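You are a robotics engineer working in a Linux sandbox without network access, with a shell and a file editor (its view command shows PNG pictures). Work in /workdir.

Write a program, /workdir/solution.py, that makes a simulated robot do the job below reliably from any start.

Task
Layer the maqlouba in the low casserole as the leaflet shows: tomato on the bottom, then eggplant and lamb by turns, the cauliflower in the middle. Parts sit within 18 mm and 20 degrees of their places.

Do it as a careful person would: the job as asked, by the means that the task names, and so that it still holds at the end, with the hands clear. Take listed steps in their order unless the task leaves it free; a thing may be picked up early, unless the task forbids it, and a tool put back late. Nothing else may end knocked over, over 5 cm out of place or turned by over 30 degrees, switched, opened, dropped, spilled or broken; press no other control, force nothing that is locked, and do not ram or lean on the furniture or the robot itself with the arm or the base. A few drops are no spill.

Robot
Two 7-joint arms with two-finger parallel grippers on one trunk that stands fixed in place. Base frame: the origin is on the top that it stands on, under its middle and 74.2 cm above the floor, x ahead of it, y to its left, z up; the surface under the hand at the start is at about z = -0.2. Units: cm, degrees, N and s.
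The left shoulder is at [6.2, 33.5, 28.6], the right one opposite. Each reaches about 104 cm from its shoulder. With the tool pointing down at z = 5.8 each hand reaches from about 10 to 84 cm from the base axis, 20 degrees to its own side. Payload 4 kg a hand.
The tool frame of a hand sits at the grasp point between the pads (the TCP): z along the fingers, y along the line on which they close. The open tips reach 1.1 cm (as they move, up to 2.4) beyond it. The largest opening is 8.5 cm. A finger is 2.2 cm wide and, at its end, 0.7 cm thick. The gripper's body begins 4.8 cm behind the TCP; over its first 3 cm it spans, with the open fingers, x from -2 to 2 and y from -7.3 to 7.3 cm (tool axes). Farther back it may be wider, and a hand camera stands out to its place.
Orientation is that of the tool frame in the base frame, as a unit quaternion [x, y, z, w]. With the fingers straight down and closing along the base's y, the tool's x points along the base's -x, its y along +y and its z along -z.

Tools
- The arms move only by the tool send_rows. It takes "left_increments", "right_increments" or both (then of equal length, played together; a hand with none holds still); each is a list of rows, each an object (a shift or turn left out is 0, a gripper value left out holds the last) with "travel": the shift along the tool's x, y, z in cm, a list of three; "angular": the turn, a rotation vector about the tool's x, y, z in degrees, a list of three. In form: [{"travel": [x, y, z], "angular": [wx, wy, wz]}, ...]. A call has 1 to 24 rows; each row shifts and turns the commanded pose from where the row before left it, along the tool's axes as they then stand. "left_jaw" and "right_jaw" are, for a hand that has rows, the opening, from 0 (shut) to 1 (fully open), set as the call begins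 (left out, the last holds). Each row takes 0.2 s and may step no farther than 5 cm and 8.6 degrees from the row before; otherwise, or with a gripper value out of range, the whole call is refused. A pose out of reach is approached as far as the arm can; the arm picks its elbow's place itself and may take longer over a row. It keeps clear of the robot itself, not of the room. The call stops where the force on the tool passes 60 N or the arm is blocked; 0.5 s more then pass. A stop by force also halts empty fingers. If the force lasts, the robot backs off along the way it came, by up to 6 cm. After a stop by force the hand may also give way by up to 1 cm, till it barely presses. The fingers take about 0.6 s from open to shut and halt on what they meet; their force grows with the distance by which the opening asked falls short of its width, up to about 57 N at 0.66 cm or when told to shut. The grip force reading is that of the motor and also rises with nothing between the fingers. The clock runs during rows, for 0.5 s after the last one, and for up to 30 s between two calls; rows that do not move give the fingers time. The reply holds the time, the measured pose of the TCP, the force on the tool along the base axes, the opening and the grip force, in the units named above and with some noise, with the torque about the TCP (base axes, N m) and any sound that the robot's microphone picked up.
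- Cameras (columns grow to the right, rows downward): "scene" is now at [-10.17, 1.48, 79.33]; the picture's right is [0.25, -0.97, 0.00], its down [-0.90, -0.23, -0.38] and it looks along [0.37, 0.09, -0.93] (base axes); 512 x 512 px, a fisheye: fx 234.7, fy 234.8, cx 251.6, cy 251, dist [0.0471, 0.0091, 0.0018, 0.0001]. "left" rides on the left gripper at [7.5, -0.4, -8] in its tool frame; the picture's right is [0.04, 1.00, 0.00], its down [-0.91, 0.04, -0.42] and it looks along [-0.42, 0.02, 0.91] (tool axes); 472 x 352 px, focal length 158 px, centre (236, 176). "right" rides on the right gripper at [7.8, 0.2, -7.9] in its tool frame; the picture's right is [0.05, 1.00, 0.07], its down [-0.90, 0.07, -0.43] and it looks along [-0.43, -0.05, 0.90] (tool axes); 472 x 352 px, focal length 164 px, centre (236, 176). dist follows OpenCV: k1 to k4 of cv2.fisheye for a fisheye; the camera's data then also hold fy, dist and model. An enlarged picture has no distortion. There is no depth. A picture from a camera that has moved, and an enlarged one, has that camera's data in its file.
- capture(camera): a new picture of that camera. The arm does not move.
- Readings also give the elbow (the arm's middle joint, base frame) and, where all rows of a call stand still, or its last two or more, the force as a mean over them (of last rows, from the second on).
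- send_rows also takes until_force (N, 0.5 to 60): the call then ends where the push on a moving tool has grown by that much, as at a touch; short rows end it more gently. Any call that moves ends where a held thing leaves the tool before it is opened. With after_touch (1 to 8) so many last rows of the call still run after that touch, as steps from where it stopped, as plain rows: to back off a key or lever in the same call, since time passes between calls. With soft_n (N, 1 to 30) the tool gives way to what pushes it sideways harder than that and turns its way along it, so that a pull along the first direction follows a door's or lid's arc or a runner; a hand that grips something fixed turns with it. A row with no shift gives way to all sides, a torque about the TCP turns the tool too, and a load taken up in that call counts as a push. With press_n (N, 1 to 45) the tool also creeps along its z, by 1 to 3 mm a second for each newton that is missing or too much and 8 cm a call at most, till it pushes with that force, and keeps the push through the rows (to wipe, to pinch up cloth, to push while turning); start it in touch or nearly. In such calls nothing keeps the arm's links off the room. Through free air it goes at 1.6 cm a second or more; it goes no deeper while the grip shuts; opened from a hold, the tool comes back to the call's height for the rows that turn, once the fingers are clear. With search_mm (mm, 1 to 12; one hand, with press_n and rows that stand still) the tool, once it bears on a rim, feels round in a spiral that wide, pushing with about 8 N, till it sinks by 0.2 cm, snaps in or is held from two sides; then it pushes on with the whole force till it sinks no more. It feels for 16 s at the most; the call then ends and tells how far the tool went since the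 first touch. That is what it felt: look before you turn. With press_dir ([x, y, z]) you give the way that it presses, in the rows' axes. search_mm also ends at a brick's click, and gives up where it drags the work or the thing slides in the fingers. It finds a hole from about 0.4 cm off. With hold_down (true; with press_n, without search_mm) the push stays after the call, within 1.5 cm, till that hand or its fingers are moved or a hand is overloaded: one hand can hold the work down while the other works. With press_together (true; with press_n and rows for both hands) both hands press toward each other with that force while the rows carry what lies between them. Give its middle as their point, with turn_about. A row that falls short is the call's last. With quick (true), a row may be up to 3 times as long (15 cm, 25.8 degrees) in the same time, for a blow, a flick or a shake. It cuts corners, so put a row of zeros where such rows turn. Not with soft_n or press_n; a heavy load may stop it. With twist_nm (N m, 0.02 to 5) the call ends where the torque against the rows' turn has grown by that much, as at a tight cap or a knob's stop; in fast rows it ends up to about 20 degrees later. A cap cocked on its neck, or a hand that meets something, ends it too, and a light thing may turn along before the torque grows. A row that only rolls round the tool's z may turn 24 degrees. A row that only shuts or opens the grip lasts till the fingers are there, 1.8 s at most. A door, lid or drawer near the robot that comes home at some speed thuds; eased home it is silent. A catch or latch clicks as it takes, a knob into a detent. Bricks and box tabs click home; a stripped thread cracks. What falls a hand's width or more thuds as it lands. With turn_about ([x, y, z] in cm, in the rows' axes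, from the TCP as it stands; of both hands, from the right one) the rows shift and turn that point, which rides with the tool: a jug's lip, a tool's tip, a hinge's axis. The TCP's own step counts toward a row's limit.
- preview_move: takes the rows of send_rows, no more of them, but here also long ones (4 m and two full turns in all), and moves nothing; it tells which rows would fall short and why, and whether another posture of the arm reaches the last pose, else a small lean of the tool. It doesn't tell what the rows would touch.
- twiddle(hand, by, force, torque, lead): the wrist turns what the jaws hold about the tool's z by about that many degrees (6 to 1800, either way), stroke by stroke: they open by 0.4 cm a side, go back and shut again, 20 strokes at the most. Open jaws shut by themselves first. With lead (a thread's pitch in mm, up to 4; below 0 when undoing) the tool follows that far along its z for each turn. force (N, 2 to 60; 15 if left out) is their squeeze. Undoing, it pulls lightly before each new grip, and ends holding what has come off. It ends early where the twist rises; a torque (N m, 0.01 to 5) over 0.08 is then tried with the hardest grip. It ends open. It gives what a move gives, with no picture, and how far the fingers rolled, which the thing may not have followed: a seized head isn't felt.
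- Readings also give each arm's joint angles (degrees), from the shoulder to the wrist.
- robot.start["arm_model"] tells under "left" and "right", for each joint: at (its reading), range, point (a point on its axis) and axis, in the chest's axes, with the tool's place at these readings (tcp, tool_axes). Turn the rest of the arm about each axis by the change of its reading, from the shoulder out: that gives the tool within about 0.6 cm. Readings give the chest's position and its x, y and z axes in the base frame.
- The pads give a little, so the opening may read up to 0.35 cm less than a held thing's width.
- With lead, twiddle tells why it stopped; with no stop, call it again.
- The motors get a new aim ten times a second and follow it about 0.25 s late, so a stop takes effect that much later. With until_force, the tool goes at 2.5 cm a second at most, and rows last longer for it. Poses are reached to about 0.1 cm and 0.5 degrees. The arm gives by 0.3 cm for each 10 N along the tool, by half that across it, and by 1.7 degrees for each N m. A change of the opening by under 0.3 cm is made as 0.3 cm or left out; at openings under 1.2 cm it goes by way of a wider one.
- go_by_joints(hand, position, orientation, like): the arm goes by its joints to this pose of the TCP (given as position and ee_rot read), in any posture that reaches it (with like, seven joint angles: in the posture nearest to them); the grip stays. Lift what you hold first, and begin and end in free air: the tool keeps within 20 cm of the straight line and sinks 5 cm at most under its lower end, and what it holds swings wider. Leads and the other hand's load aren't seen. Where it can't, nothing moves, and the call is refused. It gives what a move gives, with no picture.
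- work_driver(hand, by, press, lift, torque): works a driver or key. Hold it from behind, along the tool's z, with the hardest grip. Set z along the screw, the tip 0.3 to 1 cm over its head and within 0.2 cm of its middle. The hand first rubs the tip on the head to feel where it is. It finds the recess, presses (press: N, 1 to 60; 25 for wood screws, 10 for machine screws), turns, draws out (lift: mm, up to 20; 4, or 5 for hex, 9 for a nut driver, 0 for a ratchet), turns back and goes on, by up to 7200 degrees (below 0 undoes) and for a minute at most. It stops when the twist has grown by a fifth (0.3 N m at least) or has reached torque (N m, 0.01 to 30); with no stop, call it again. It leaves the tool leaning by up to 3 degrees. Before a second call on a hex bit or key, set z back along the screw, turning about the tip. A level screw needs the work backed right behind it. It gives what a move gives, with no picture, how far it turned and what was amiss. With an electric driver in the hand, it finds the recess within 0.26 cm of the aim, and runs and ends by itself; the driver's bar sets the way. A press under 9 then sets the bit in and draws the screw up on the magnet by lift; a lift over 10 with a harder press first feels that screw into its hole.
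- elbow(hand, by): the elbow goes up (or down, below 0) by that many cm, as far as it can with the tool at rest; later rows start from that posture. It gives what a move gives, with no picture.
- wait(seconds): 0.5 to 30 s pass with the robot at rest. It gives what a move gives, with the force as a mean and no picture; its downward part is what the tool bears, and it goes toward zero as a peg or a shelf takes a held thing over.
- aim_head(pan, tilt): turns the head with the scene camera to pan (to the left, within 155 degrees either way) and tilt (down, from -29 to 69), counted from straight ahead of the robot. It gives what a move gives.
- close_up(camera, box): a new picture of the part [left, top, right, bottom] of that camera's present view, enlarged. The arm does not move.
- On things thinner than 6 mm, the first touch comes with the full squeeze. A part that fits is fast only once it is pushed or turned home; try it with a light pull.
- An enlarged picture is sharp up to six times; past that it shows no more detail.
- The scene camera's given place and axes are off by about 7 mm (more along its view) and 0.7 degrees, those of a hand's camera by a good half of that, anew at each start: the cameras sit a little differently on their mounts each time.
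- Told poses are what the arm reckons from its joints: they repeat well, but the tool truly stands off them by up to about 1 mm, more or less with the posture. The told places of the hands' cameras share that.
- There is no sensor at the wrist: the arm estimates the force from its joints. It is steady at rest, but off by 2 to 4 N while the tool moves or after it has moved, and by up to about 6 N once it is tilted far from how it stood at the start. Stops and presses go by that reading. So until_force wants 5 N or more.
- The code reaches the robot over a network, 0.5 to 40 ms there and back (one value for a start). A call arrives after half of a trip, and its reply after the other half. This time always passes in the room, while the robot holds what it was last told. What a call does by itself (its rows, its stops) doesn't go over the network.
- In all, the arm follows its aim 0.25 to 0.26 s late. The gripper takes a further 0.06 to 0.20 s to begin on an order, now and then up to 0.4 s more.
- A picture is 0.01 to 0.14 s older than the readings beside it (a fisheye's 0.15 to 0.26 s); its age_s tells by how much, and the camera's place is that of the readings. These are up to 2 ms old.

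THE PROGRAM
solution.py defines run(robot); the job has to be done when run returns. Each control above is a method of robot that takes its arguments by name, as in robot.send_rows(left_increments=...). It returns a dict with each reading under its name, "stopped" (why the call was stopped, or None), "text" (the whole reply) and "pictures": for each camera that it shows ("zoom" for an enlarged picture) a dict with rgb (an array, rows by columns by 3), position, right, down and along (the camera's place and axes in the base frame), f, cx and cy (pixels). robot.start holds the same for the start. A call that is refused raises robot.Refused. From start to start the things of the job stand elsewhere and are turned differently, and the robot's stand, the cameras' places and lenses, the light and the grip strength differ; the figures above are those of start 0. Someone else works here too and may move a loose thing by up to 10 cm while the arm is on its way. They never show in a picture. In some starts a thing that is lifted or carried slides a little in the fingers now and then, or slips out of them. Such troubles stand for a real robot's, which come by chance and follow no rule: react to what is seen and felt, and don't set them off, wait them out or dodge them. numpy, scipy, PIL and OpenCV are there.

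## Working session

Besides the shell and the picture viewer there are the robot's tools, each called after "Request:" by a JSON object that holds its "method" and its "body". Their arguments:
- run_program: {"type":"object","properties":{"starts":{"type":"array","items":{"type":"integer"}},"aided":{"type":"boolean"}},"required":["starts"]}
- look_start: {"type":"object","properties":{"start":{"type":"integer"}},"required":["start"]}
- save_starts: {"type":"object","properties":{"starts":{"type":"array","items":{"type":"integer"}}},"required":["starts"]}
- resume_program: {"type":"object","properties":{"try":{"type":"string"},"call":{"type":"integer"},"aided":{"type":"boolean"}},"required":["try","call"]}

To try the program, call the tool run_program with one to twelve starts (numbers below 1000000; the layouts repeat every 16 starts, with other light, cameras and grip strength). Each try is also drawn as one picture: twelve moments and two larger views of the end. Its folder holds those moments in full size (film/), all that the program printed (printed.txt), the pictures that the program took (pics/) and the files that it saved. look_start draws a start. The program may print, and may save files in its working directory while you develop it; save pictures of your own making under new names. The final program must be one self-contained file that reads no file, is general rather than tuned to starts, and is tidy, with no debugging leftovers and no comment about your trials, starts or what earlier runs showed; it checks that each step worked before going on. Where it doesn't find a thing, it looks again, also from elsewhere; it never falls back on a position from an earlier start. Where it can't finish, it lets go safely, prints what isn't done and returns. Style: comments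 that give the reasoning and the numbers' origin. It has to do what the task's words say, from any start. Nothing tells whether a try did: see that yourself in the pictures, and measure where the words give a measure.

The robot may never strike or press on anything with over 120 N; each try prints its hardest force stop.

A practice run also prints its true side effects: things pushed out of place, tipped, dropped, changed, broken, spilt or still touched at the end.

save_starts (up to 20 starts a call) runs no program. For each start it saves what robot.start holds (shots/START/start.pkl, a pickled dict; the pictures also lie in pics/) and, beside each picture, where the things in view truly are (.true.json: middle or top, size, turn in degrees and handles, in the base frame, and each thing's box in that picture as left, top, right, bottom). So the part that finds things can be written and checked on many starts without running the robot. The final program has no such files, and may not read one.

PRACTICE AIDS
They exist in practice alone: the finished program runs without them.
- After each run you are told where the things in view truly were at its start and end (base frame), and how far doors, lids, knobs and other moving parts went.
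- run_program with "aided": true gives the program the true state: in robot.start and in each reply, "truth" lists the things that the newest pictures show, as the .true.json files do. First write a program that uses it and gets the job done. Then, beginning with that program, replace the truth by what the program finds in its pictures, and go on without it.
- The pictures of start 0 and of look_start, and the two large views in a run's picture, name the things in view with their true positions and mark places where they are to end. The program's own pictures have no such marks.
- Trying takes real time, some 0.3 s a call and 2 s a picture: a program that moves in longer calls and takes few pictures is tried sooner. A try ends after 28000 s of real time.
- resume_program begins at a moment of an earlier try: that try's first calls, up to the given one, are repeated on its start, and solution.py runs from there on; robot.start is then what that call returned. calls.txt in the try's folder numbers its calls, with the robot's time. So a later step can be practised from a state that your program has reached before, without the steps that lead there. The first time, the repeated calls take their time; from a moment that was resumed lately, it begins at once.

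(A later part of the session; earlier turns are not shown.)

```bash
cd /workdir && n=$(ls -d runs/* | tail -1 | cut -c6-8); python dev/sum.py $n '*' 16
```

```text
== 041_start23
351s touched, left 0.3 [-0.9 0.3 2.4]
409s grasp c5.07 w5.6 o7.4 lean27 dir-90 held[0.8 0. 1.7] j[ 3. 28. 2.]
409s release c4.43 [35.09 -5.38 2.97] lean25 j[-0. 65. 1.]
409s release c3.75 [35.21 -5.43 2.83] lean25 j[-0. 65. 1.]
543s grasp c4.08 w6.1 o7.9 lean38 dir120 held[ 0.62 -0. 1.54] j[28. 32. 7.]
543s POT?
680s inspect right lamb [ 43.79 -61.35 1.3 ] 3 -> None
7 lines; ez [0.01 0.25]   review 2 t0.3/56 t0.4/31 t0.4/27 t0.2/21 t0.3/28 e0.2/64 e0.3/67 e0.7/57 l0.1/48 l0.4/56 l0.3/52 t0.6/28 c0.2/61 t0.3/25  
== 041_start25
778s SPIKE? [(4.21, 0.8)]
778s in pick right 82
778s ~stopped in row 1 (right hand): the held thing left the tool.
3 lines; ez [-0.13  0.16]   review 2 t0.4/64 t0.2/31 t0.2/30 t0.2/27 t0.2/22 e0.2/77 e0.3/69 e0.2/70 l0.5/53 l0.2/56 l0.4/56 t0.2/27 t0.3/24 c0.2/63  
== 041_start28
308s in lay_down>travel fly right 29
308s ~stopped in row 11 (right hand): the held thing left the tool.
308s hand d[-0.17 -0.11 0.21] r[-0. 0. 0.] toma [ 35.28 -23.89 11.81] t6 s0.11 err [-0.72 11.91 10.21] T0 w-0.38 F0.1
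308s in lay_down right 31
308s ~the tomato isn't in the fingers.
354s inspect right toma [ 35.5 -23.8 1.91] 3 -> None
459s grasp c5.50 w5.4 o7.2 lean27 dir-71 held[ 0.81 -0. 1.76] j[ -8. 34. -16.]
746s SPIKE? [(4.16, 0.1)]
820s release c3.80 [25.57 2.02 5.02] lean18 j[-35. 32. 51.]
9 lines; ez [-0.05  0.2 ]   review 2 t0.3/63 t0.2/23 t0.3/30 t0.2/27 t0.3/28 e0.2/67 e0.2/62 e0.2/73 l0.4/50 l0.2/52 l0.1/44 c1.1/60 t0.3/25 t0.2/25  
== 041_start31
121s SPIKE? [(5.28, 0.4)]
166s SPIKE? [(5.21, 0.2)]
361s hand d[-0.22 -0.1 -0.02] r[ 0. 1. -0.] toma [22.24 29.98 11.95] t1 s0.15 err [-0.26 0.08 10.35] T0 w-0.35 F0.1
361s in lay_down left 35
361s ~the tomato isn't in the fingers.
5 lines; ez [-0.1   0.14]   review 2 t0.2/57 t0.3/26 t0.2/25 t0.2/32 t0.3/22 t0.5/29 t0.6/28 e0.2/68 e0.2/71 e0.3/70 l0.4/58 l0.1/45 l0.2/50 c0.1/68  
== 041_start48
126s SPIKE? [(5.27, 2.0)]
126s in pick right 4
126s ~stopped in row 1 (right hand): the held thing left the tool.
455s hand d[-0.64 0.1 -0.07] r[-0. -4. 0.] eggp [43.37 34.03 12.16] t21 s0.81 err [-0.03 -0.17 0.16] T20 w-0.04 F2.0
585s hand d[-0.01 -0.08 0.02] r[-0. 0. -0.] lamb [24.42 17.63 11.31] t0 s0.15 err [0.02 0.03 8.71] T0 w-0.13 F0.0
585s in lay_down left 66
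585s ~the lamb isn't in the fingers.
626s hand d[-0.12 -0.04 0.02] r[-0. 1. -0.] lamb [24.33 17.59 11.34] t1 s0.16 err [-0.07 -0.11 8.74] T0 w-0.13 F0.1
626s in lay_down left 70
626s ~the lamb isn't in the fingers.
662s hand d[-0.36 -0.05 0. ] r[-0. 1. -0.] lamb [24.19 17.51 11.42] t1 s0.29 err [-0.21 -0.19 8.82] T0 w-0.16 F0.1
662s in lay_down left 74
662s ~the lamb isn't in the fingers.
753s hand d[ 0.08 0.12 -0.06] r[-0. -0. -0.] lamb [18.63 15.37 11.5 ] t0 s0.10 err [ 3.73 -0.33 9.5 ] T102 w-0.21 F0.1
753s in lay_down left 84
753s ~the lamb isn't in the fingers.
25 lines; ez [-0.09  0.2 ]   review 2 t0.2/63 t0.1/34 e0.1/74 e0.2/70 e0.1/71 l0.2/56 l0.5/42 l0.3/54 t0.2/30 t0.2/26 t0.2/32 t0.1/24 c0.1/67 t0.4/28  
== 041_start61
415s SPIKE? [(5.03, 0.1)]
415s release c3.60 [ 37.06 -11.38 2.63] lean27 j[ 91. 26. -18.]
2 lines; ez [-0.05  0.16]   review 2 t0.3/59 t0.2/33 t0.2/29 t0.2/26 t0.1/30 t0.1/21 t0.3/29 e0.2/68 e0.2/66 e0.2/62 l0.4/61 l0.4/52 l0.2/51 c0.2/67  
```

```bash
cd /workdir && ls && wc -l src/* && cat build.sh && cat src/a_head.py src/b_arm.py
```

```text
build.sh
dev
montage.py
pics
runs
shots
solution.py
src
start0
v
  220 src/a_head.py
  229 src/b_arm.py
  377 src/c_world.py
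  160 src/d_see.py
  327 src/e_pieces.py
  186 src/f_plan.py
  448 src/g_job.py
 1947 total
#!/bin/bash
cd /workdir; cat src/[a-g]_*.py > solution.py; [ "$1" = final ] || cat dev/trace.py >> solution.py; python3 -c "import ast;ast.parse(open('solution.py').read())"; wc -l solution.py
"""Layer the maqlouba in the low casserole, in the order and pattern of the leaflet.

The head camera finds the casserole, the leaflet and the food. Each hand camera is then
calibrated on the casserole's rim. Piece by piece, a hand looks from two sides, fits the piece's
shape, picks the grasp with most room, grips softly, checks how the piece sits in the fingers
and where the casserole stands, lays the piece down and looks whether it lies in its place.

Lengths are in cm, angles in degrees and forces in N, in the base frame unless stated otherwise.
"""
from contextlib import suppress
from dataclasses import dataclass, field, replace
from functools import lru_cache
from itertools import combinations, product
from operator import itemgetter

import cv2
import numpy as np
from scipy import ndimage
from scipy.optimize import least_squares
from scipy.spatial.transform import Rotation

# --------------------------------------------------------------------------------------------
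# The things. Casserole and food share one scale, which is measured on the rim; these are their
# sizes at scale 1.
# --------------------------------------------------------------------------------------------
RIM_RADIUS = 12.75
RIM_WIDTH = 0.58
POT_HEIGHT = 8.43
POT_DEPTH = 8.05
HANDLE_REACH = 15.9        # from the casserole's axis
HANDLE_HALF_WIDTH = 4.2
SIZES = {'tomato': (5.51, 5.51, 1.23), 'eggplant': (5.93, 5.93, 1.54),
         'lamb': (4.88, 3.90, 3.19), 'cauliflower': (4.32, 4.32, 3.33)}
# A slice's side as (height, radius), in shares of its thickness and its diameter.
SLICE_PROFILES = {'tomato': ((-0.5, 0.485), (0, 0.5), (0.4, 0.495)),
                  'eggplant': ((-0.5, 0.47), (0, 0.495), (0.5, 0.482))}
# The floret is a ball, cut flat below; its widest part lies a little under its middle.
FLORET_PROFILE = ((-0.5, 0.366), (-0.35, 0.442), (-0.15, 0.495), (0.05, 0.483), (0.25, 0.402),
                  (0.48, 0.15))
# A lamb chunk is the hull of balls at these points, fitted to its outlines from all sides. Its
# lumps tell which face it lies on.
LAMB_BALL_RADIUS = 0.64
LAMB_BALLS = ((-1.78, -0.62, -0.75), (-1.32, -1.08, -1.07), (-1.56, -1.03, 0.66),
              (-1.70, 0.95, -1.06), (-1.76, 0.71, -1.02), (-1.54, 1.26, 0.53), (-1.17, 1.15, 0.98),
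              (1.57, -0.97, -0.20), (1.19, -1.15, -1.02), (1.32, -1.17, 0.67), (0.78, -1.15, 0.83),
              (1.80, 0.94, -0.43), (1.29, 1.28, -1.01), (1.30, 1.07, 0.97))
# The turns that put it on each of its six faces, the right one first.
LAMB_RESTS = ((0, 0, 0), (-80, 0, 0), (90, 0, 0), (180, 0, 0), (0, 90, 0), (0, -90, 0))
BOARD_THICKNESS = 1.25
LEAFLET_WIDTH, LEAFLET_LENGTH = 42.0, 29.7      # an A3 sheet
LEAFLET_LEAN, LEAFLET_DEPTH = 27.0, 19.3        # it leans back on a stand of this depth

# The leaflet's steps 2 to 6: the kind, its distance from the middle as a share of the rim's
# radius, and its bearings from the far handle, as measured in the drawing "from above".
STEPS = (('tomato', 0.0, (0,)),
         ('tomato', 0.546, (30, 90, 150, 210, 270, 330)),
         ('eggplant', 0.513, (0, 120, 240)),
         ('lamb', 0.476, (60, 180, 300)),
         ('cauliflower', 0.0, (0,)))

UP = np.array([0.0, 0.0, 1.0])
FINGERS_DOWN = np.diag([1.0, -1.0, -1.0])       # tool axes with the camera toward +x


class Setback(Exception):
    """A step didn't work; the job can go on after another look."""


class NoPath(Setback):
    """A pose can't be reached from here; the arm hasn't moved."""


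# --------------------------------------------------------------------------------------------
# Geometry
# --------------------------------------------------------------------------------------------
def norm(v):
    return np.linalg.norm(v, axis=-1)


def unit(v):
    return v / (norm(v)[..., None] + 1e-12)


def dot(a, b):
    return np.sum(a * b, axis=-1)


def wrap(angle, period=360.0):
    return (angle + period / 2) % period - period / 2


def heading(angle):
    """Level unit vectors with the given bearings."""
    angle = np.radians(angle)
    return np.stack([np.cos(angle), np.sin(angle), np.zeros_like(angle)], axis=-1)


def bearing(v):
    return np.degrees(np.arctan2(v[..., 1], v[..., 0]))


def angle_between(a, b):
    return np.degrees(np.arctan2(norm(np.cross(a, b)), dot(a, b)))


def angle_about(axis, a, b):
    """The signed angle from a to b, both at right angles to the axis."""
    return np.degrees(np.arctan2(dot(axis, np.cross(a, b)), dot(a, b)))


def turn(vector):
    """Rotation matrices from rotation vectors."""
    vector = np.array(vector, float)
    matrices = Rotation.from_rotvec(vector.reshape(-1, 3), degrees=True).as_matrix()
    return matrices.reshape(vector.shape + (3,))


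def turn_vector(matrix):
    return Rotation.from_matrix(matrix).as_rotvec(degrees=True)


def turn_about(axis, angle):
    return turn(np.asarray(angle, float)[..., None] * axis)


def swing(a, b):
    """The shortest rotation vector that takes direction a to direction b."""
    return unit(np.cross(a, b)) * angle_between(a, b)[..., None]


def grid(*ranges):
    """Every combination of the given values, as one flat array for each range."""
    return [values.ravel() for values in np.meshgrid(*ranges, indexing='ij')]


def around(span, step):
    return np.arange(-round(span / step), round(span / step) + 1) * step


def tilts(span, step):
    """Rotations about level axes."""
    return turn(np.column_stack(grid(around(span, step), around(span, step), 0)))


def circle(centre, radius, count=36):
    return (np.asarray(centre)[..., None, :]
            + np.asarray(radius)[..., None, None] * heading(np.linspace(0, 360, count + 1)))


def polyline(corners, count):
    return np.concatenate([np.linspace(a, b, count, endpoint=False)
                           for a, b in zip(corners, corners[1:])] + [corners[-1:]])


def crossing(starts, directions):
    """The point nearest to some lines."""
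    across = np.array([np.eye(3) - np.outer(each, each) for each in unit(directions)])
    return np.linalg.solve(across.sum(axis=0), np.einsum('nij,nj->i', across, starts))


def level_distance(a, b):
    return norm((a - b)[..., :2])


def at_height(point, height):
    return point * [1, 1, 0] + np.asarray(height)[..., None] * UP


@dataclass
class View:
    """A picture with its camera; the columns of `axes` are right, down and along."""
    rgb: np.ndarray
    position: np.ndarray
    axes: np.ndarray
    focal: float
    centre: np.ndarray
    fisheye: np.ndarray = None

    @classmethod
    def of(cls, picture):
        axes = np.column_stack([picture[name] for name in ('right', 'down', 'along')])
        return cls(np.asarray(picture['rgb']), np.array(picture['position'], float), axes,
                   picture['f'], np.array([picture['cx'], picture['cy']]) - 0.5,
                   picture['dist'] if picture.get('model') == 'fisheye' else None)

    def corrected(self, error):
        """The same view with the camera shifted (error[:3]) and turned (error[3:]) in its axes."""
        return replace(self, position=self.position + self.axes @ error[:3],
                       axes=self.axes @ turn(error[3:]))

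    def project(self, points):
        local = (points - self.position) @ self.axes
        if self.fisheye is None:
            return self.centre + self.focal * local[..., :2] / np.maximum(local[..., 2:], 0.1)
        angle = np.arctan2(norm(local[..., :2]), local[..., 2])
        angle = angle * np.polyval([*self.fisheye[::-1], 1.0], angle ** 2)
        return self.centre + self.focal * unit(local[..., :2]) * angle[..., None]

    def on_level(self, pixels, height):
        """Where the rays through pixels of an undistorted picture meet a level plane."""
        rays = (pixels - self.centre) / self.focal @ self.axes[:, :2].T + self.axes[:, 2]
        return self.position + rays * (height - self.position[2]) / rays[..., 2:]

    def shows(self, points):
        pixels = self.project(points)
        return np.all((pixels >= 1) & (pixels <= np.array(self.rgb.shape[1::-1]) - 2), axis=-1)

    def sample(self, image, points):
        """The image's values where a two-dimensional array of points appears."""
        return cv2.remap(image, self.project(points).astype(np.float32), None, cv2.INTER_LINEAR,
                         borderMode=cv2.BORDER_REPLICATE)

    def box_round(self, points):
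        size = np.array(self.rgb.shape[1::-1])
        pixels = self.project(points)
        low = np.clip(pixels.min(axis=0), 0, size - 40)
        high = np.clip(pixels.max(axis=0), low + 40, size)
        return [int(value) for value in (*low, *high)]


# --------------------------------------------------------------------------------------------
# The arms
# --------------------------------------------------------------------------------------------
FULL_OPENING = 8.5
PAD_HALF_WIDTH = 1.1
TOUCH_FORCE = 6.0       # just over the 2 to 4 N by which the force estimate errs in motion
IDLE_FORCE = 0.4        # empty jaws at rest read up to 0.3 N


def tip_reach(opening):
    """How far the fingertips stand beyond the TCP: they swing on 5.7 cm links, from 1.1 cm when
    open to 2.4 cm when shut."""
    return np.sqrt(5.7 ** 2 - (opening / 2 - 0.6) ** 2) - 3.28


class Arm:
    """One arm with its gripper and camera. A pose is a position and a matrix of tool axes."""

    def __init__(self, robot, side):
        self.robot, self.side = robot, side
        start = robot.start
        model = start['arm_model'][side]
        joints = np.array(model['point']) + start['chest position']
        self.shoulder = np.array([*joints[0, :2], joints[1, 2]])
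        self.upper_arm = norm(joints[3] - joints[1])
        self.forearm = norm(joints[5] - joints[3])
        self.hand = norm(np.array(model['tcp']) - model['point'][5])
        # The arms are mirror images: joints 1, 3, 5 and 7 count in opposite senses.
        self.sense = np.sign(model['axis'][0][2])
        self.readings = start
        self.position, self.axes = self.measured_pose()     # the commanded pose
        # The camera in the tool frame, and the error of that mounting once it is known.
        view = View.of(start['pictures'][side])
        self.mount = replace(view, position=(view.position - self.position) @ self.axes,
                             axes=self.axes.T @ view.axes)
        self.camera_error = np.zeros(6)
        self.held = None        # the piece between the fingers, in the tool frame
        self.held_width = 0.0

    def read(self, name):
        return np.array(self.readings[f'{self.side}_{name}'], float)

    @property
    def opening(self):
        return float(self.read('gripper_width'))

    @property
    def grip_force(self):
        return float(self.read('finger_force'))

    def measured_pose(self):
        return self.read('position'), Rotation.from_quat(self.read('ee_rot')).as_matrix()

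    def posture(self, position, axes):
        """Wrist, elbow and the angles of joints 5 to 7 with the elbow straight above the line
        from shoulder to wrist, which is near what the arm picks itself."""
        along = axes[..., 2]
        wrist = position - self.hand * along
        span = norm(wrist - self.shoulder)[..., None]
        toward = (wrist - self.shoulder) / span
        hinge = unit(np.cross(UP, toward))
        ahead = (self.upper_arm ** 2 + span ** 2 - self.forearm ** 2) / (2 * span)
        rise = np.sqrt(np.maximum(self.upper_arm ** 2 - ahead ** 2, 0))
        elbow = self.shoulder + ahead * toward + rise * np.cross(toward, hinge)
        forearm = unit(wrist - elbow)
        wrist_hinge = unit(np.cross(forearm, along))
        return (wrist, elbow, angle_about(forearm, hinge, wrist_hinge),
                angle_between(forearm, along), angle_about(along, -axes[..., 1], wrist_hinge))

    def extremes(self, position, axes):
        """The hand's outermost points: the TCP, the camera and the wrist."""
        return position + np.array([0 * UP, self.mount.position, -self.hand * UP]) @ axes.T

    def to_polar(self, position, axes, roll_near=None):
        """A pose as the wrist's distance and bearing from the shoulder's axis, the TCP's height,
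        and the tool's lean (two numbers) and roll as seen along that bearing. Straight lines in
        these numbers go round the arm's own foot and keep joint 7 away from its stop."""
        offset = position - self.hand * axes[:, 2] - self.shoulder
        local = turn_about(UP, -bearing(offset)) @ axes
        lean = swing(-UP, local[:, 2])
        if roll_near is None:
            roll_near = self.posture(position, axes)[4]
        roll = roll_near + wrap(bearing(turn(-lean) @ local[:, 0]) - roll_near)
        return np.array([norm(offset[:2]), bearing(offset), position[2], *lean[:2], roll])

    def from_polar(self, polar):
        distance, direction, height, lean_x, lean_y, roll = np.moveaxis(polar, -1, 0)
        lean = turn(np.stack([lean_x, lean_y, np.zeros_like(roll)], axis=-1))
        axes = turn_about(UP, direction) @ lean @ turn_about(UP, roll) @ FINGERS_DOWN
        position = (self.shoulder + distance[..., None] * heading(direction)
                    + self.hand * axes[..., 2])
        position[..., 2] = height
        return position, axes

    def polar(self):
        return self.to_polar(self.position, self.axes, self.sense * self.read('joint angles')[6])

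    def rows(self, poses):
        position, axes = self.position, self.axes
        rows = []
        for next_position, next_axes in poses:
            rows.append({'travel': ((next_position - position) @ axes).tolist(),
                         'angular': turn_vector(axes.T @ next_axes).tolist()})
            position, axes = next_position, next_axes
        return rows

    def follow(self, poses, opening=None, **options):
        """Go through the poses, one a row; return why the arm stopped early, or None."""
        if opening is not None:
            options[f'{self.side}_jaw'] = float(np.clip(opening / FULL_OPENING, 0, 1))
        for first in range(0, len(poses), 24):
            part = poses[first:first + 24]
            self.readings = self.robot.send_rows(
                **{f'{self.side}_increments': self.rows(part)}, **options)
            position, axes = self.measured_pose()
            stopped = self.readings['stopped']
            if not stopped and norm(position - part[-1][0]) > 1.0:
                stopped = 'the arm fell short'
            self.position, self.axes = (position, axes) if stopped else part[-1]
            if stopped:
                return stopped
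        return None

    def line(self, position, axes=None, step=2.0):
        """Poses along a straight line from the commanded pose, at most `step` and 6 degrees
        apart."""
        shift = position - self.position
        twist = np.zeros(3) if axes is None else turn_vector(self.axes.T @ axes)
        count = int(max(norm(shift) / step, norm(twist) / 6.0)) + 1
        return [(self.position + share * shift, self.axes @ turn(share * twist))
                for share in np.arange(1, count + 1) / count]

    def curve(self, corners, step=3.0):
        """Poses through corners in polar form, at most `step` and 7 degrees apart. The first and
        last rows are short, so that a held piece isn't jerked and pictures after it are sharp."""
        dense = np.concatenate([np.linspace(a, b, 60) for a, b in zip(corners, corners[1:])])
        position, axes = self.from_polar(dense)
        twist = norm(turn_vector(np.swapaxes(axes[:-1], 1, 2) @ axes[1:]))
        rows = np.cumsum([0, *np.maximum(norm(np.diff(position, axis=0)) / step, twist / 7.0)])
        lengths = np.array([0.3, 0.6, *[1.0] * max(int(rows[-1]), 0), 0.6, 0.3, 0.1, 0.0])
        marks = np.cumsum(lengths) / lengths.sum() * rows[-1]
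        polar = np.column_stack([np.interp(marks, rows, column) for column in dense.T])
        return list(zip(*self.from_polar(polar)))

    def go(self, poses, opening=None, **options):
        """Go through the poses. If something is in the way, go back by a few of them."""
        way = [(self.position, self.axes), *poses]
        stopped = self.follow(poses, opening, **options)
        if stopped and 'left the tool' not in stopped:
            here = self.extremes(self.position, self.axes)
            nearest = np.argmin([norm(self.extremes(*pose) - here).sum() for pose in way])
            self.follow(self.line(*way[max(nearest - 2, 0)]), until_force=2 * TOUCH_FORCE)
        if stopped:
            raise Setback(stopped)

    def go_to(self, position):
        if norm(position - self.position) > 0.01:
            self.go(self.line(position))

    def feel_way_to(self, position):
        """Go slowly until something is touched; return how far is left to go. Rows of 0.2 cm
        let the force overshoot by only a few newtons. The force estimate can fake a touch, so
        only one that comes again at the same spot counts."""
        left = np.inf
        while self.follow(self.line(position, step=0.2), until_force=TOUCH_FORCE):
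            before, left = left, norm(position - self.position)
            if left < 0.3 or left > before - 0.5:
                return left
        return 0.0

    def set_jaws(self, opening):
        self.follow([(self.position, self.axes)], opening)

    def squeeze(self, opening):
        """Close the jaws to an opening and return their force at rest. They make no move under
        0.3 cm, so they take a run-up."""
        self.set_jaws(opening + 0.6)
        self.set_jaws(opening)
        for _ in range(4):
            width, force = self.opening, self.grip_force
            self.readings = self.robot.wait(seconds=0.5)
            if abs(self.opening - width) < 0.06 and abs(self.grip_force - force) < 1.5:
                break
        return (force + self.grip_force) / 2

    def grip(self, width, give, force):
        """Close on a piece just until the jaws press with a force; return whether they feel it.
        Jaws that are held up a millimetre short may drive on with full force, which crushes food;
        so no step is longer than the piece's give, and those after the first touch are short."""
        self.set_jaws(width)        # this centres it
        opening = width - give
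        while (felt := self.squeeze(opening)) < force and opening > width - 1.1:
            opening -= give * (0.25 if felt > IDLE_FORCE else 0.7)
        return felt > IDLE_FORCE

    def feels_piece(self):
        """Whether the jaws press on something; a faint force is read several times."""
        forces = [self.grip_force]
        while len(forces) < 6 and np.mean(forces) < 2 * IDLE_FORCE:
            self.readings = self.robot.wait(seconds=0.5)
            forces.append(self.grip_force)
        return np.mean(forces) > 0.7 * IDLE_FORCE

    def raise_elbow(self):
        """The elbow drifts sideways over many moves; poses are planned with it on top."""
        if norm(self.read('elbow') - self.posture(self.position, self.axes)[1]) > 8:
            self.readings = self.robot.elbow(hand=self.side, by=20)

    def unwind(self):
        """Turn joint 3 to its middle and joint 1 against it. This leaves the hand where it is if
        the upper arm stands upright."""
        angles = self.read('joint angles')
        angles[[0, 2]] -= angles[2]
        self.readings = self.robot.go_by_joints(
            hand=self.side, position=self.position.tolist(), like=angles.tolist(),
            orientation=Rotation.from_matrix(self.axes).as_quat().tolist())
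        self.position, self.axes = self.measured_pose()

    def told_view(self, points=None):
        """A picture, enlarged on the points if any are given, with the camera as it is told."""
        if points is None:
            return View.of(self.robot.capture(camera=self.side)['pictures'][self.side])
        box = self.mount.box_round((points - self.position) @ self.axes)
        return View.of(self.robot.close_up(camera=self.side, box=box)['pictures']['zoom'])

    def view(self, points=None):
        return self.told_view(points).corrected(self.camera_error)
```

```bash
cd /workdir && cat src/g_job.py | head -420
```

```text
# --------------------------------------------------------------------------------------------
# The job
# --------------------------------------------------------------------------------------------
class Job:
    def __init__(self, robot):
        self.robot = robot
        self.arms = [Arm(robot, side) for side in ('left', 'right')]
        self.world = None
        self.busy = None        # the arm that worked last
        self.empty = []         # points at which a close look found nothing
        self.prepared = False
        self.searches = self.setbacks = self.slips = 0      # since a piece last came to its place

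    # ---- moving --------------------------------------------------------------------------

    def rise(self, arm):
        height = self.world.travel_height(arm)
        if arm.position[2] < height - 1.5:
            arm.go_to(under_open_sky(arm.position))
            arm.go_to(at_height(arm.position, height))

    def travel(self, arm, position, axes):
        """Joints 1 and 3 may wind against each other, toward their stops, when the upper arm
        passes the vertical. They are wound back before going on, with the wrist 28 cm out."""
        if abs(arm.read('joint angles')[2]) > 75:
            direction = np.clip(arm.polar()[1], -40, 40)
            poses = arm.from_polar(np.column_stack(
                grid(28, direction + around(60, 15), 24, 0, 0, 0)))
            cost = (self.world.cost(arm, *poses, FULL_OPENING, passing=True)
                    + norm(poses[0] - arm.position) / 100)
            for pose in cheapest(*poses, cost, 1):
                with suppress(NoPath, self.robot.Refused):
                    self.fly(arm, *pose)
                    arm.unwind()
        self.fly(arm, position, axes)

    def fly(self, arm, position, axes):
        """Go to a pose over the things on the table; empty fingers open on the way. Farther to
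        the side than ever before, the hand goes slowly and feels for a wall."""
        world = self.world
        self.rise(arm)
        try:
            poses = world.route(arm, position, axes)
            known = world.known_part(arm, poses)
            opening = FULL_OPENING if arm.held is None else None
            arm.go(poses[:known], opening)
            arm.go(poses[known:], opening, until_force=2 * TOUCH_FORCE)
            world.note_visit(arm)
        except Setback:
            world.failed.append((arm, position, axes))
            raise
        finally:
            arm.raise_elbow()

    def rest(self, arm, point):
        """Take an arm out of the way of work at a point and at the casserole."""
        for position, axes in self.world.resting_poses(arm, point):
            with suppress(NoPath):
                if norm(position - arm.position) > 1:
                    self.travel(arm, position, axes)
                return
        raise NoPath(f"the {arm.side} arm can't get out of the way")

    def use(self, arm, point):
        try:
            self.rest(self.world.other(arm), point)
        except NoPath:
            self.rest(arm, point)
            self.rest(self.world.other(arm), point)
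        self.busy = arm
        return arm

    def bother(self, arm, point):
        """The effort of bringing something from a point, more for each failure there."""
        failures = sum(each is arm and level_distance(position, point) < 8
                       for each, position, _ in self.world.failed)
        return effort(arm, point) + effort(arm, self.world.pot.rim) / 2 + 0.6 * failures

    def arm_for(self, point):
        return self.use(min(self.arms, key=lambda arm: self.bother(arm, point)
                            - 0.3 * (arm is self.busy)), point)

    def fold(self, arm):
        """Draw a hand in and up, where it hides little and looks down on the arm's own foot. It
        comes straight in before it swings, since a wall may be near."""
        distance, direction = arm.polar()[:2]
        arm.go(arm.curve([arm.polar(), [min(distance, 36), direction, 33, 0, 0, 0]]))
        arm.raise_elbow()
        arm.go(arm.curve([arm.polar(), [18, direction, 47, 0, 0, 0], [18, 0, 47, 0, 0, 0]]))

    # ---- looking -------------------------------------------------------------------------

    def overlook(self):
        """Fold the arms; return the casserole and the leaflet as the head sees them, and enlarged
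        views of the table with their middles."""
        for arm in self.arms:
            self.fold(arm)
        for pan, tilt in ((-10, 60), (25, 50), (-45, 50)):
            self.robot.aim_head(pan=pan, tilt=tilt)
            scene = View.of(self.robot.capture(camera='scene')['pictures']['scene'])
            # The search covers what both arms reach, on the top that the robot stands on.
            pot, seen = find_rim(scene, Pot(np.array([40, 0, POT_DEPTH]), 0.97, 0), 40, 0.12)
            leaflet, read = find_leaflet(scene, pot)
            if min(seen, read) > 0.35:
                break
        else:
            raise Setback("the casserole and the leaflet aren't seen")
        tiles = []
        for back, left in product((-19, 17), (-40, 0, 40)):
            middle = at_height(pot.rim, 0) + turn_about(UP, leaflet.backward) @ [back, left, 0]
            reply = self.robot.close_up(camera='scene', box=scene.box_round(circle(middle, 25)))
            tiles.append((View.of(reply['pictures']['zoom']), middle))
        # The hands see what the mast and the arms' columns hide from the head.
        hidden = [(arm, np.array([13, np.sign(arm.shoulder[1]) * out, 0]))
                  for arm in self.arms for out in (12, 52)]
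        return pot, leaflet, tiles, [(arm.view(circle(at, 22)), at) for arm, at in hidden]

    def take_stock(self, seen_pot, leaflet, head_tiles, hand_tiles):
        """Find the food in the views from `overlook`."""
        world = self.world
        # The head camera's error shows at the casserole, unless that has been moved since.
        error = world.pot.rim - seen_pot.rim
        error *= norm(error) < 4
        world.leaflet = replace(leaflet, foot=leaflet.foot + error)
        world.outside, self.empty = [], []
        for view, middle in head_tiles:
            self.note_spots(replace(view, position=view.position + error), middle, 25)
        for view, middle in hand_tiles:
            self.note_spots(view, middle, 22)

    def note_spots(self, view, middle, span):
        """Add what a view shows outside the casserole to the known pieces."""
        world = self.world
        spots = [piece for piece in
                 spot(view, at_height(middle, world.pot.table + 2), span, world.pot.scale)
                 if world.sight_clearance(piece.centre, view.position) > -1.5
                 and world.pot.distance(piece.centre) > 0
                 and world.leaflet.distance(piece.centre) > 0
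                 and world.leaflet.local(piece.centre)[0] < LEAFLET_DEPTH
                 and piece.centre[0] > -6       # the table ends behind the robot's feet
                 and all(level_distance(piece.centre, point) > 2 for point in self.empty)]
        for piece in spots:
            if piece.score > SURE_SPOT:
                world.note_free(piece.centre)
        world.outside = distinct(world.outside + spots)
        world.clearings = [point for point in world.clearings if all(
            level_distance(piece.centre, point) > 6 for piece in spots if piece.score > SURE_SPOT)]
        return spots

    def look(self, arm, point, earlier=(), height=19.0):
        """A view down on a point from another side than the earlier ones."""
        for pose in self.world.viewpoints(arm, point, height, [view.position for view in earlier]):
            try:
                self.travel(arm, *pose)
            except NoPath:
                continue
            return arm.view(circle(point, 0.55 * height))
        self.world.failed.append((arm, point, np.zeros((3, 3))))
        raise Setback("the hand can't look at a place")

    def inspect(self, arm, guess):
        """Measure a piece outside the casserole and its neighbours. If it isn't there, look over
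        the surroundings for it and return None."""
        world = self.world
        point = at_height(guess.centre, world.pot.table + 2)
        views = [self.look(arm, point)]
        for _ in range(2):
            views.append(self.look(arm, point, views))
            world.outside = [piece for piece in world.outside
                             if level_distance(piece.centre, point) > 3.2]
            spots = [piece for view in views for piece in self.note_spots(view, point, 11)]
            gauge = Gauge(views, point)
            found = []
            for piece in distinct(spots):
                same = [each.centre for each in spots if norm(each.centre - piece.centre) < 3.2]
                if len(same) > 1 and level_distance(piece.centre, point) < 8:
                    found.append(gauge.identify(replace(piece, centre=np.mean(same, axis=0))))
            found = distinct(filter(None, found))
            world.outside = found + [
                old for old in world.outside
                if all(level_distance(old.centre, new.centre) > 3.2 for new in found)]
            for piece in found:
                if level_distance(piece.centre, point) < 3.2:
                    piece.ledge = gauge.ledge(piece, world.pot.table + BOARD_THICKNESS)
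                    return piece
            if guess.score < SURE_SPOT:
                break
        world.outside = [piece for piece in world.outside
                         if level_distance(piece.centre, point) > 3.2]
        self.empty.append(point)
        if guess.score > SURE_SPOT:
            self.note_spots(self.look(arm, point, height=34), point, 20)
        return None

    def review(self, arm):
        """Measure all that should be in the casserole."""
        world = self.world
        middle = world.pot.floor + 2 * UP
        views = [self.look(arm, middle, height=22)]
        for _ in range(2):
            views.append(self.look(arm, middle, views, height=22))
            found, missing = recognise(world.inside, views, world.pot)
            places = [place for _, place in world.pot.places()]
            if not missing and all(any(in_place(piece, place) for place in places)
                                   for piece in found):
                break
            if len(views) == 2 and self.locate_pot(arm):
                return
        world.inside = found
        if missing:
            self.note_spots(self.look(arm, middle, height=40), middle, 25)

    def locate_pot(self, arm):
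        """Measure the casserole anew; return whether it has moved. What is in it went along."""
        world, old = self.world, self.world.pot
        self.travel(arm, *world.over_pot(arm, 0, (0, 0, 26)))
        new, _ = fit_rim([arm.view()], old, height_doubt=0.001, camera_doubt=0.001)
        if norm(new.rim - old.rim) < 0.3 and abs(new.far_handle - old.far_handle) < 2.5:
            return False
        world.pot = replace(new, scale=old.scale)
        axes = turn_about(UP, new.far_handle - old.far_handle)
        world.inside = [replace(piece.moved(new.rim - axes @ old.rim, axes), measured=False)
                        for piece in world.inside]
        return True

    def calibrate(self, arm):
        """Find the error of a hand camera's mounting, and with it the casserole. Views with the
        hand turned, shifted and lowered give all but the height; a touch of the floor adds that."""
        world = self.world
        views = []
        for roll, rim in ((0, (0, 0, 28)), (-90, (3, 0, 19)), (0, (3, 12, 19)), (90, (3, 0, 19)),
                          (0, (3, -12, 19)), (0, (5, 0, 14))):
            with suppress(NoPath):
                self.travel(arm, *world.over_pot(arm, roll, rim))
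                views.append(arm.told_view(circle(world.pot.rim, 17)))
        if len(views) < 3:
            raise Setback("the hand can't look at the casserole from enough sides")
        world.pot, _ = fit_rim(views, world.pot, height_doubt=1.0, camera_doubt=0.4)
        floor, axes = world.pot.floor, arm.axes
        self.travel(arm, at_height(floor, world.travel_height(arm) + 1), axes)
        arm.go(arm.line(floor + (tip_reach(2.0) + 1.8) * UP), opening=2.0)
        if not arm.feel_way_to(arm.position - 3.5 * UP):
            raise Setback("the casserole's floor isn't felt")
        position, axes = arm.measured_pose()
        felt = position[2] - np.abs(axes[2]) @ [PAD_HALF_WIDTH, 0, tip_reach(arm.opening)]
        world.pot, arm.camera_error = fit_rim(
            views, replace(world.pot, rim=world.pot.rim + (felt - floor[2]) * UP),
            height_doubt=0.02, camera_doubt=0.4)

    def search(self):
        """Look for missing food: by turns from the head, and with the hands all over the table."""
        world = self.world
        self.searches += 1
        if self.searches % 2:
            for arm in self.arms:
                self.rest(arm, world.pot.rim)
            self.take_stock(*self.overlook())
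            return
        for left, back in product((-42, -14, 14, 42), (-25, -5, 15)):
            point = world.pot.floor + turn_about(UP, world.leaflet.backward) @ [back, left, 0]
            if world.frame_distance(point) > 3:
                with suppress(Setback):
                    self.note_spots(self.look(self.arm_for(point), point, height=34), point, 20)

    # ---- handling ------------------------------------------------------------------------

    def pick(self, arm, piece):
        world = self.world
        grasp = plan_grasp(world, arm, piece)
        if grasp is None:
            world.failed.append((arm, piece.centre, np.zeros((3, 3))))
            raise Setback(f'no grasp of the {piece.kind} has room')
        near = grasp.position + LIFT * grasp.upward
        entry = under_open_sky(near)
        self.travel(arm, at_height(entry, max(near[2], world.travel_height(arm))), grasp.axes)
        try:
            arm.go(arm.line(entry), grasp.opening)
            arm.go_to(near)
            gauge = Gauge([arm.view(circle(piece.centre, 6))], piece.centre)
            seen = gauge.refine(piece, (1, 1, 0.01), (0.1, 0.1, 0.1))
            if norm(seen.centre - piece.centre) > 0.5 or seen.score < 0.6 * FITS[piece.kind]:
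                raise Setback(f"the {piece.kind} isn't where it was")
            if arm.feel_way_to(grasp.position) > 0.6:
                raise Setback(f'a finger met something beside the {piece.kind}')
            # One slip may be chance; after more the pads are taken to be slick.
            if not arm.grip(grasp.width, GIVES[piece.kind],
                            GRIP_FORCE + 0.4 * np.clip(self.slips - 1, 0, 3)):
                raise Setback(f"the fingers don't feel the {piece.kind}")
        except Setback:
            world.failed.append((arm, grasp.position, grasp.axes))
            piece.measured = False
            arm.set_jaws(grasp.opening)
            arm.follow(arm.line(near))
            raise
        arm.held = grasp.held.moved((grasp.position - arm.position) @ arm.axes, np.eye(3))
        arm.held_width = grasp.width if piece.kind in SLICE_PROFILES else arm.opening + 0.1
        if piece in world.inside:
            world.inside.remove(piece)
        else:
            world.outside.remove(piece)
            if piece.ledge is None and angle_between(grasp.upward, UP) < 5:
                world.clearings.append(piece.centre - piece.reach(-UP) * UP)
        arm.go(arm.line(near, step=1.0))

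    def check_grip(self, arm):
        """See how the piece sits in the fingers, which it may have slid in or slipped out of."""
        world, held = self.world, arm.held
        where = held.moved(arm.position, arm.axes)
        view = arm.view(circle(where.centre, 4.5))
        view = replace(view, position=(view.position - arm.position) @ arm.axes,
                       axes=arm.axes.T @ view.axes)
        seen = find_in_hand(view, held, arm.opening / arm.held_width)
        # The pads' edges alone give an outline some support, and a tomato may press very lightly.
        if seen.score > FITS[held.kind] + 0.03 or arm.feels_piece():
            arm.held = seen if convincing(seen) else held
            return
        arm.held = None
        self.slips += 1
        arm.set_jaws(FULL_OPENING if arm.position[2] > world.pot.rim[2] else arm.held_width + 0.6)
        fallen = replace(where, centre=at_height(where.centre, world.pot.table + 2),
                         axes=np.eye(3), measured=False, score=1.0, fallen=True)
        (world.inside if world.pot.holds(fallen.centre) else world.outside).append(fallen)
        raise Setback(f"the {held.kind} isn't in the fingers")

    def lay_down(self, arm):
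        world = self.world
        height = world.travel_height(arm)
        self.rise(arm)
        for _ in range(4):
            self.check_grip(arm)
            release = plan_release(world, arm, arm.held, arm.held_width)
            if release.position is None:
                raise Setback(f'there is no room to lay the {arm.held.kind} down')
            above = at_height(release.position, height)
            if norm(above - arm.position) > 2 or norm(turn_vector(arm.axes.T @ release.axes)) > 20:
                self.travel(arm, above, release.axes)
            elif (not world.pot.holds(above) or stands_still(arm.view(), world.pot)
                  or not self.locate_pot(arm)):
                break
        else:
            raise Setback(f'the {arm.held.kind} or the casserole keeps moving')
        arm.go(arm.line(above, release.axes))
        arm.go(arm.line(release.position + 3 * UP))
        if arm.feel_way_to(release.position) > max(0.7, arm.held.size[2] / 3):
            world.failed.append((arm, release.position, release.axes))
            raise Setback(f'the {arm.held.kind} met something on its way down')
        laid = replace(arm.held.moved(arm.position, arm.axes), measured=False, score=1.0,
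                       fallen=False)
        arm.set_jaws(arm.held_width + 0.6)
        arm.held = None
        (world.inside if world.pot.holds(laid.centre) else world.outside).append(laid)
        arm.go(arm.line(above, step=1.5))

    # ---- the order of things -------------------------------------------------------------

    def prepare(self):
        pot, leaflet, *tiles = self.overlook()
        self.world = World(self.arms, replace(pot, far_handle=leaflet.backward), leaflet)
        self.take_stock(pot, leaflet, *tiles)       # roughly, to learn where the table is free
        for arm in self.arms:
            self.calibrate(self.use(arm, pot.rim))
        self.take_stock(pot, leaflet, *tiles)
        self.prepared = True

    def likeliest(self, kind):
        """The piece outside that is surest to be of a kind and easiest to bring, or None."""
        def rank(piece):
            doubt = 0 if piece.kind == kind else 2 + min(unlikeness(kind, piece.tone), 9) / 3
            return (doubt + 4 * (not piece.measured and piece.score < SURE_SPOT) - piece.score
                    + min(self.bother(arm, piece.centre) for arm in self.arms))

        def possible(piece):
            if piece.measured:
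                return piece.kind == kind
            # Each search in vain admits fainter spots. Glare makes slices look like the floret.
            return (piece.score > SURE_SPOT - 0.03 * (1 + self.searches)
                    and self.world.depth_in_free(piece.centre) > -10
                    and (piece.kind in (kind, 'cauliflower')
                         or unlikeness(kind, piece.tone) < UNLIKE - 1 + self.searches))

        return min(filter(possible, self.world.outside), key=rank, default=None)

    def step(self):
        """Do the next thing; return whether the job is done."""
        world = self.world
        holding = [arm for arm in self.arms if arm.held is not None]
        if not self.prepared:
            self.prepare()
        elif holding:
            self.lay_down(holding[0])
        elif not all(piece.measured for piece in world.inside):
            self.review(self.use(self.busy, world.pot.rim) if self.setbacks < 2
                        else self.arm_for(world.pot.rim))
        elif stray := in_the_way(world):
            self.pick(self.arm_for(stray.centre), stray)
        elif places := next_places(world):
            guess = self.likeliest(places[0].kind)
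            if guess is None:
                # It may also have fallen into the casserole unseen.
                world.inside.append(replace(places[0], measured=False, fallen=True))
                self.search()
                raise Setback(f'no more {places[0].kind} was in sight')
            arm = self.arm_for(guess.centre)
            piece = self.inspect(arm, guess)
            if piece is not None and piece.kind == places[0].kind:
                self.pick(arm, piece)
        else:
            return True
        return False

    def work(self):
        """Step on until the job is done or many steps have brought it no further."""
        fewest, idle = np.inf, 0
        while idle < 40 and self.setbacks < 14:
            try:
                if self.step():
                    return
            except Setback as setback:
                print(f'Trying again: {setback}.')
                self.setbacks += 1
```

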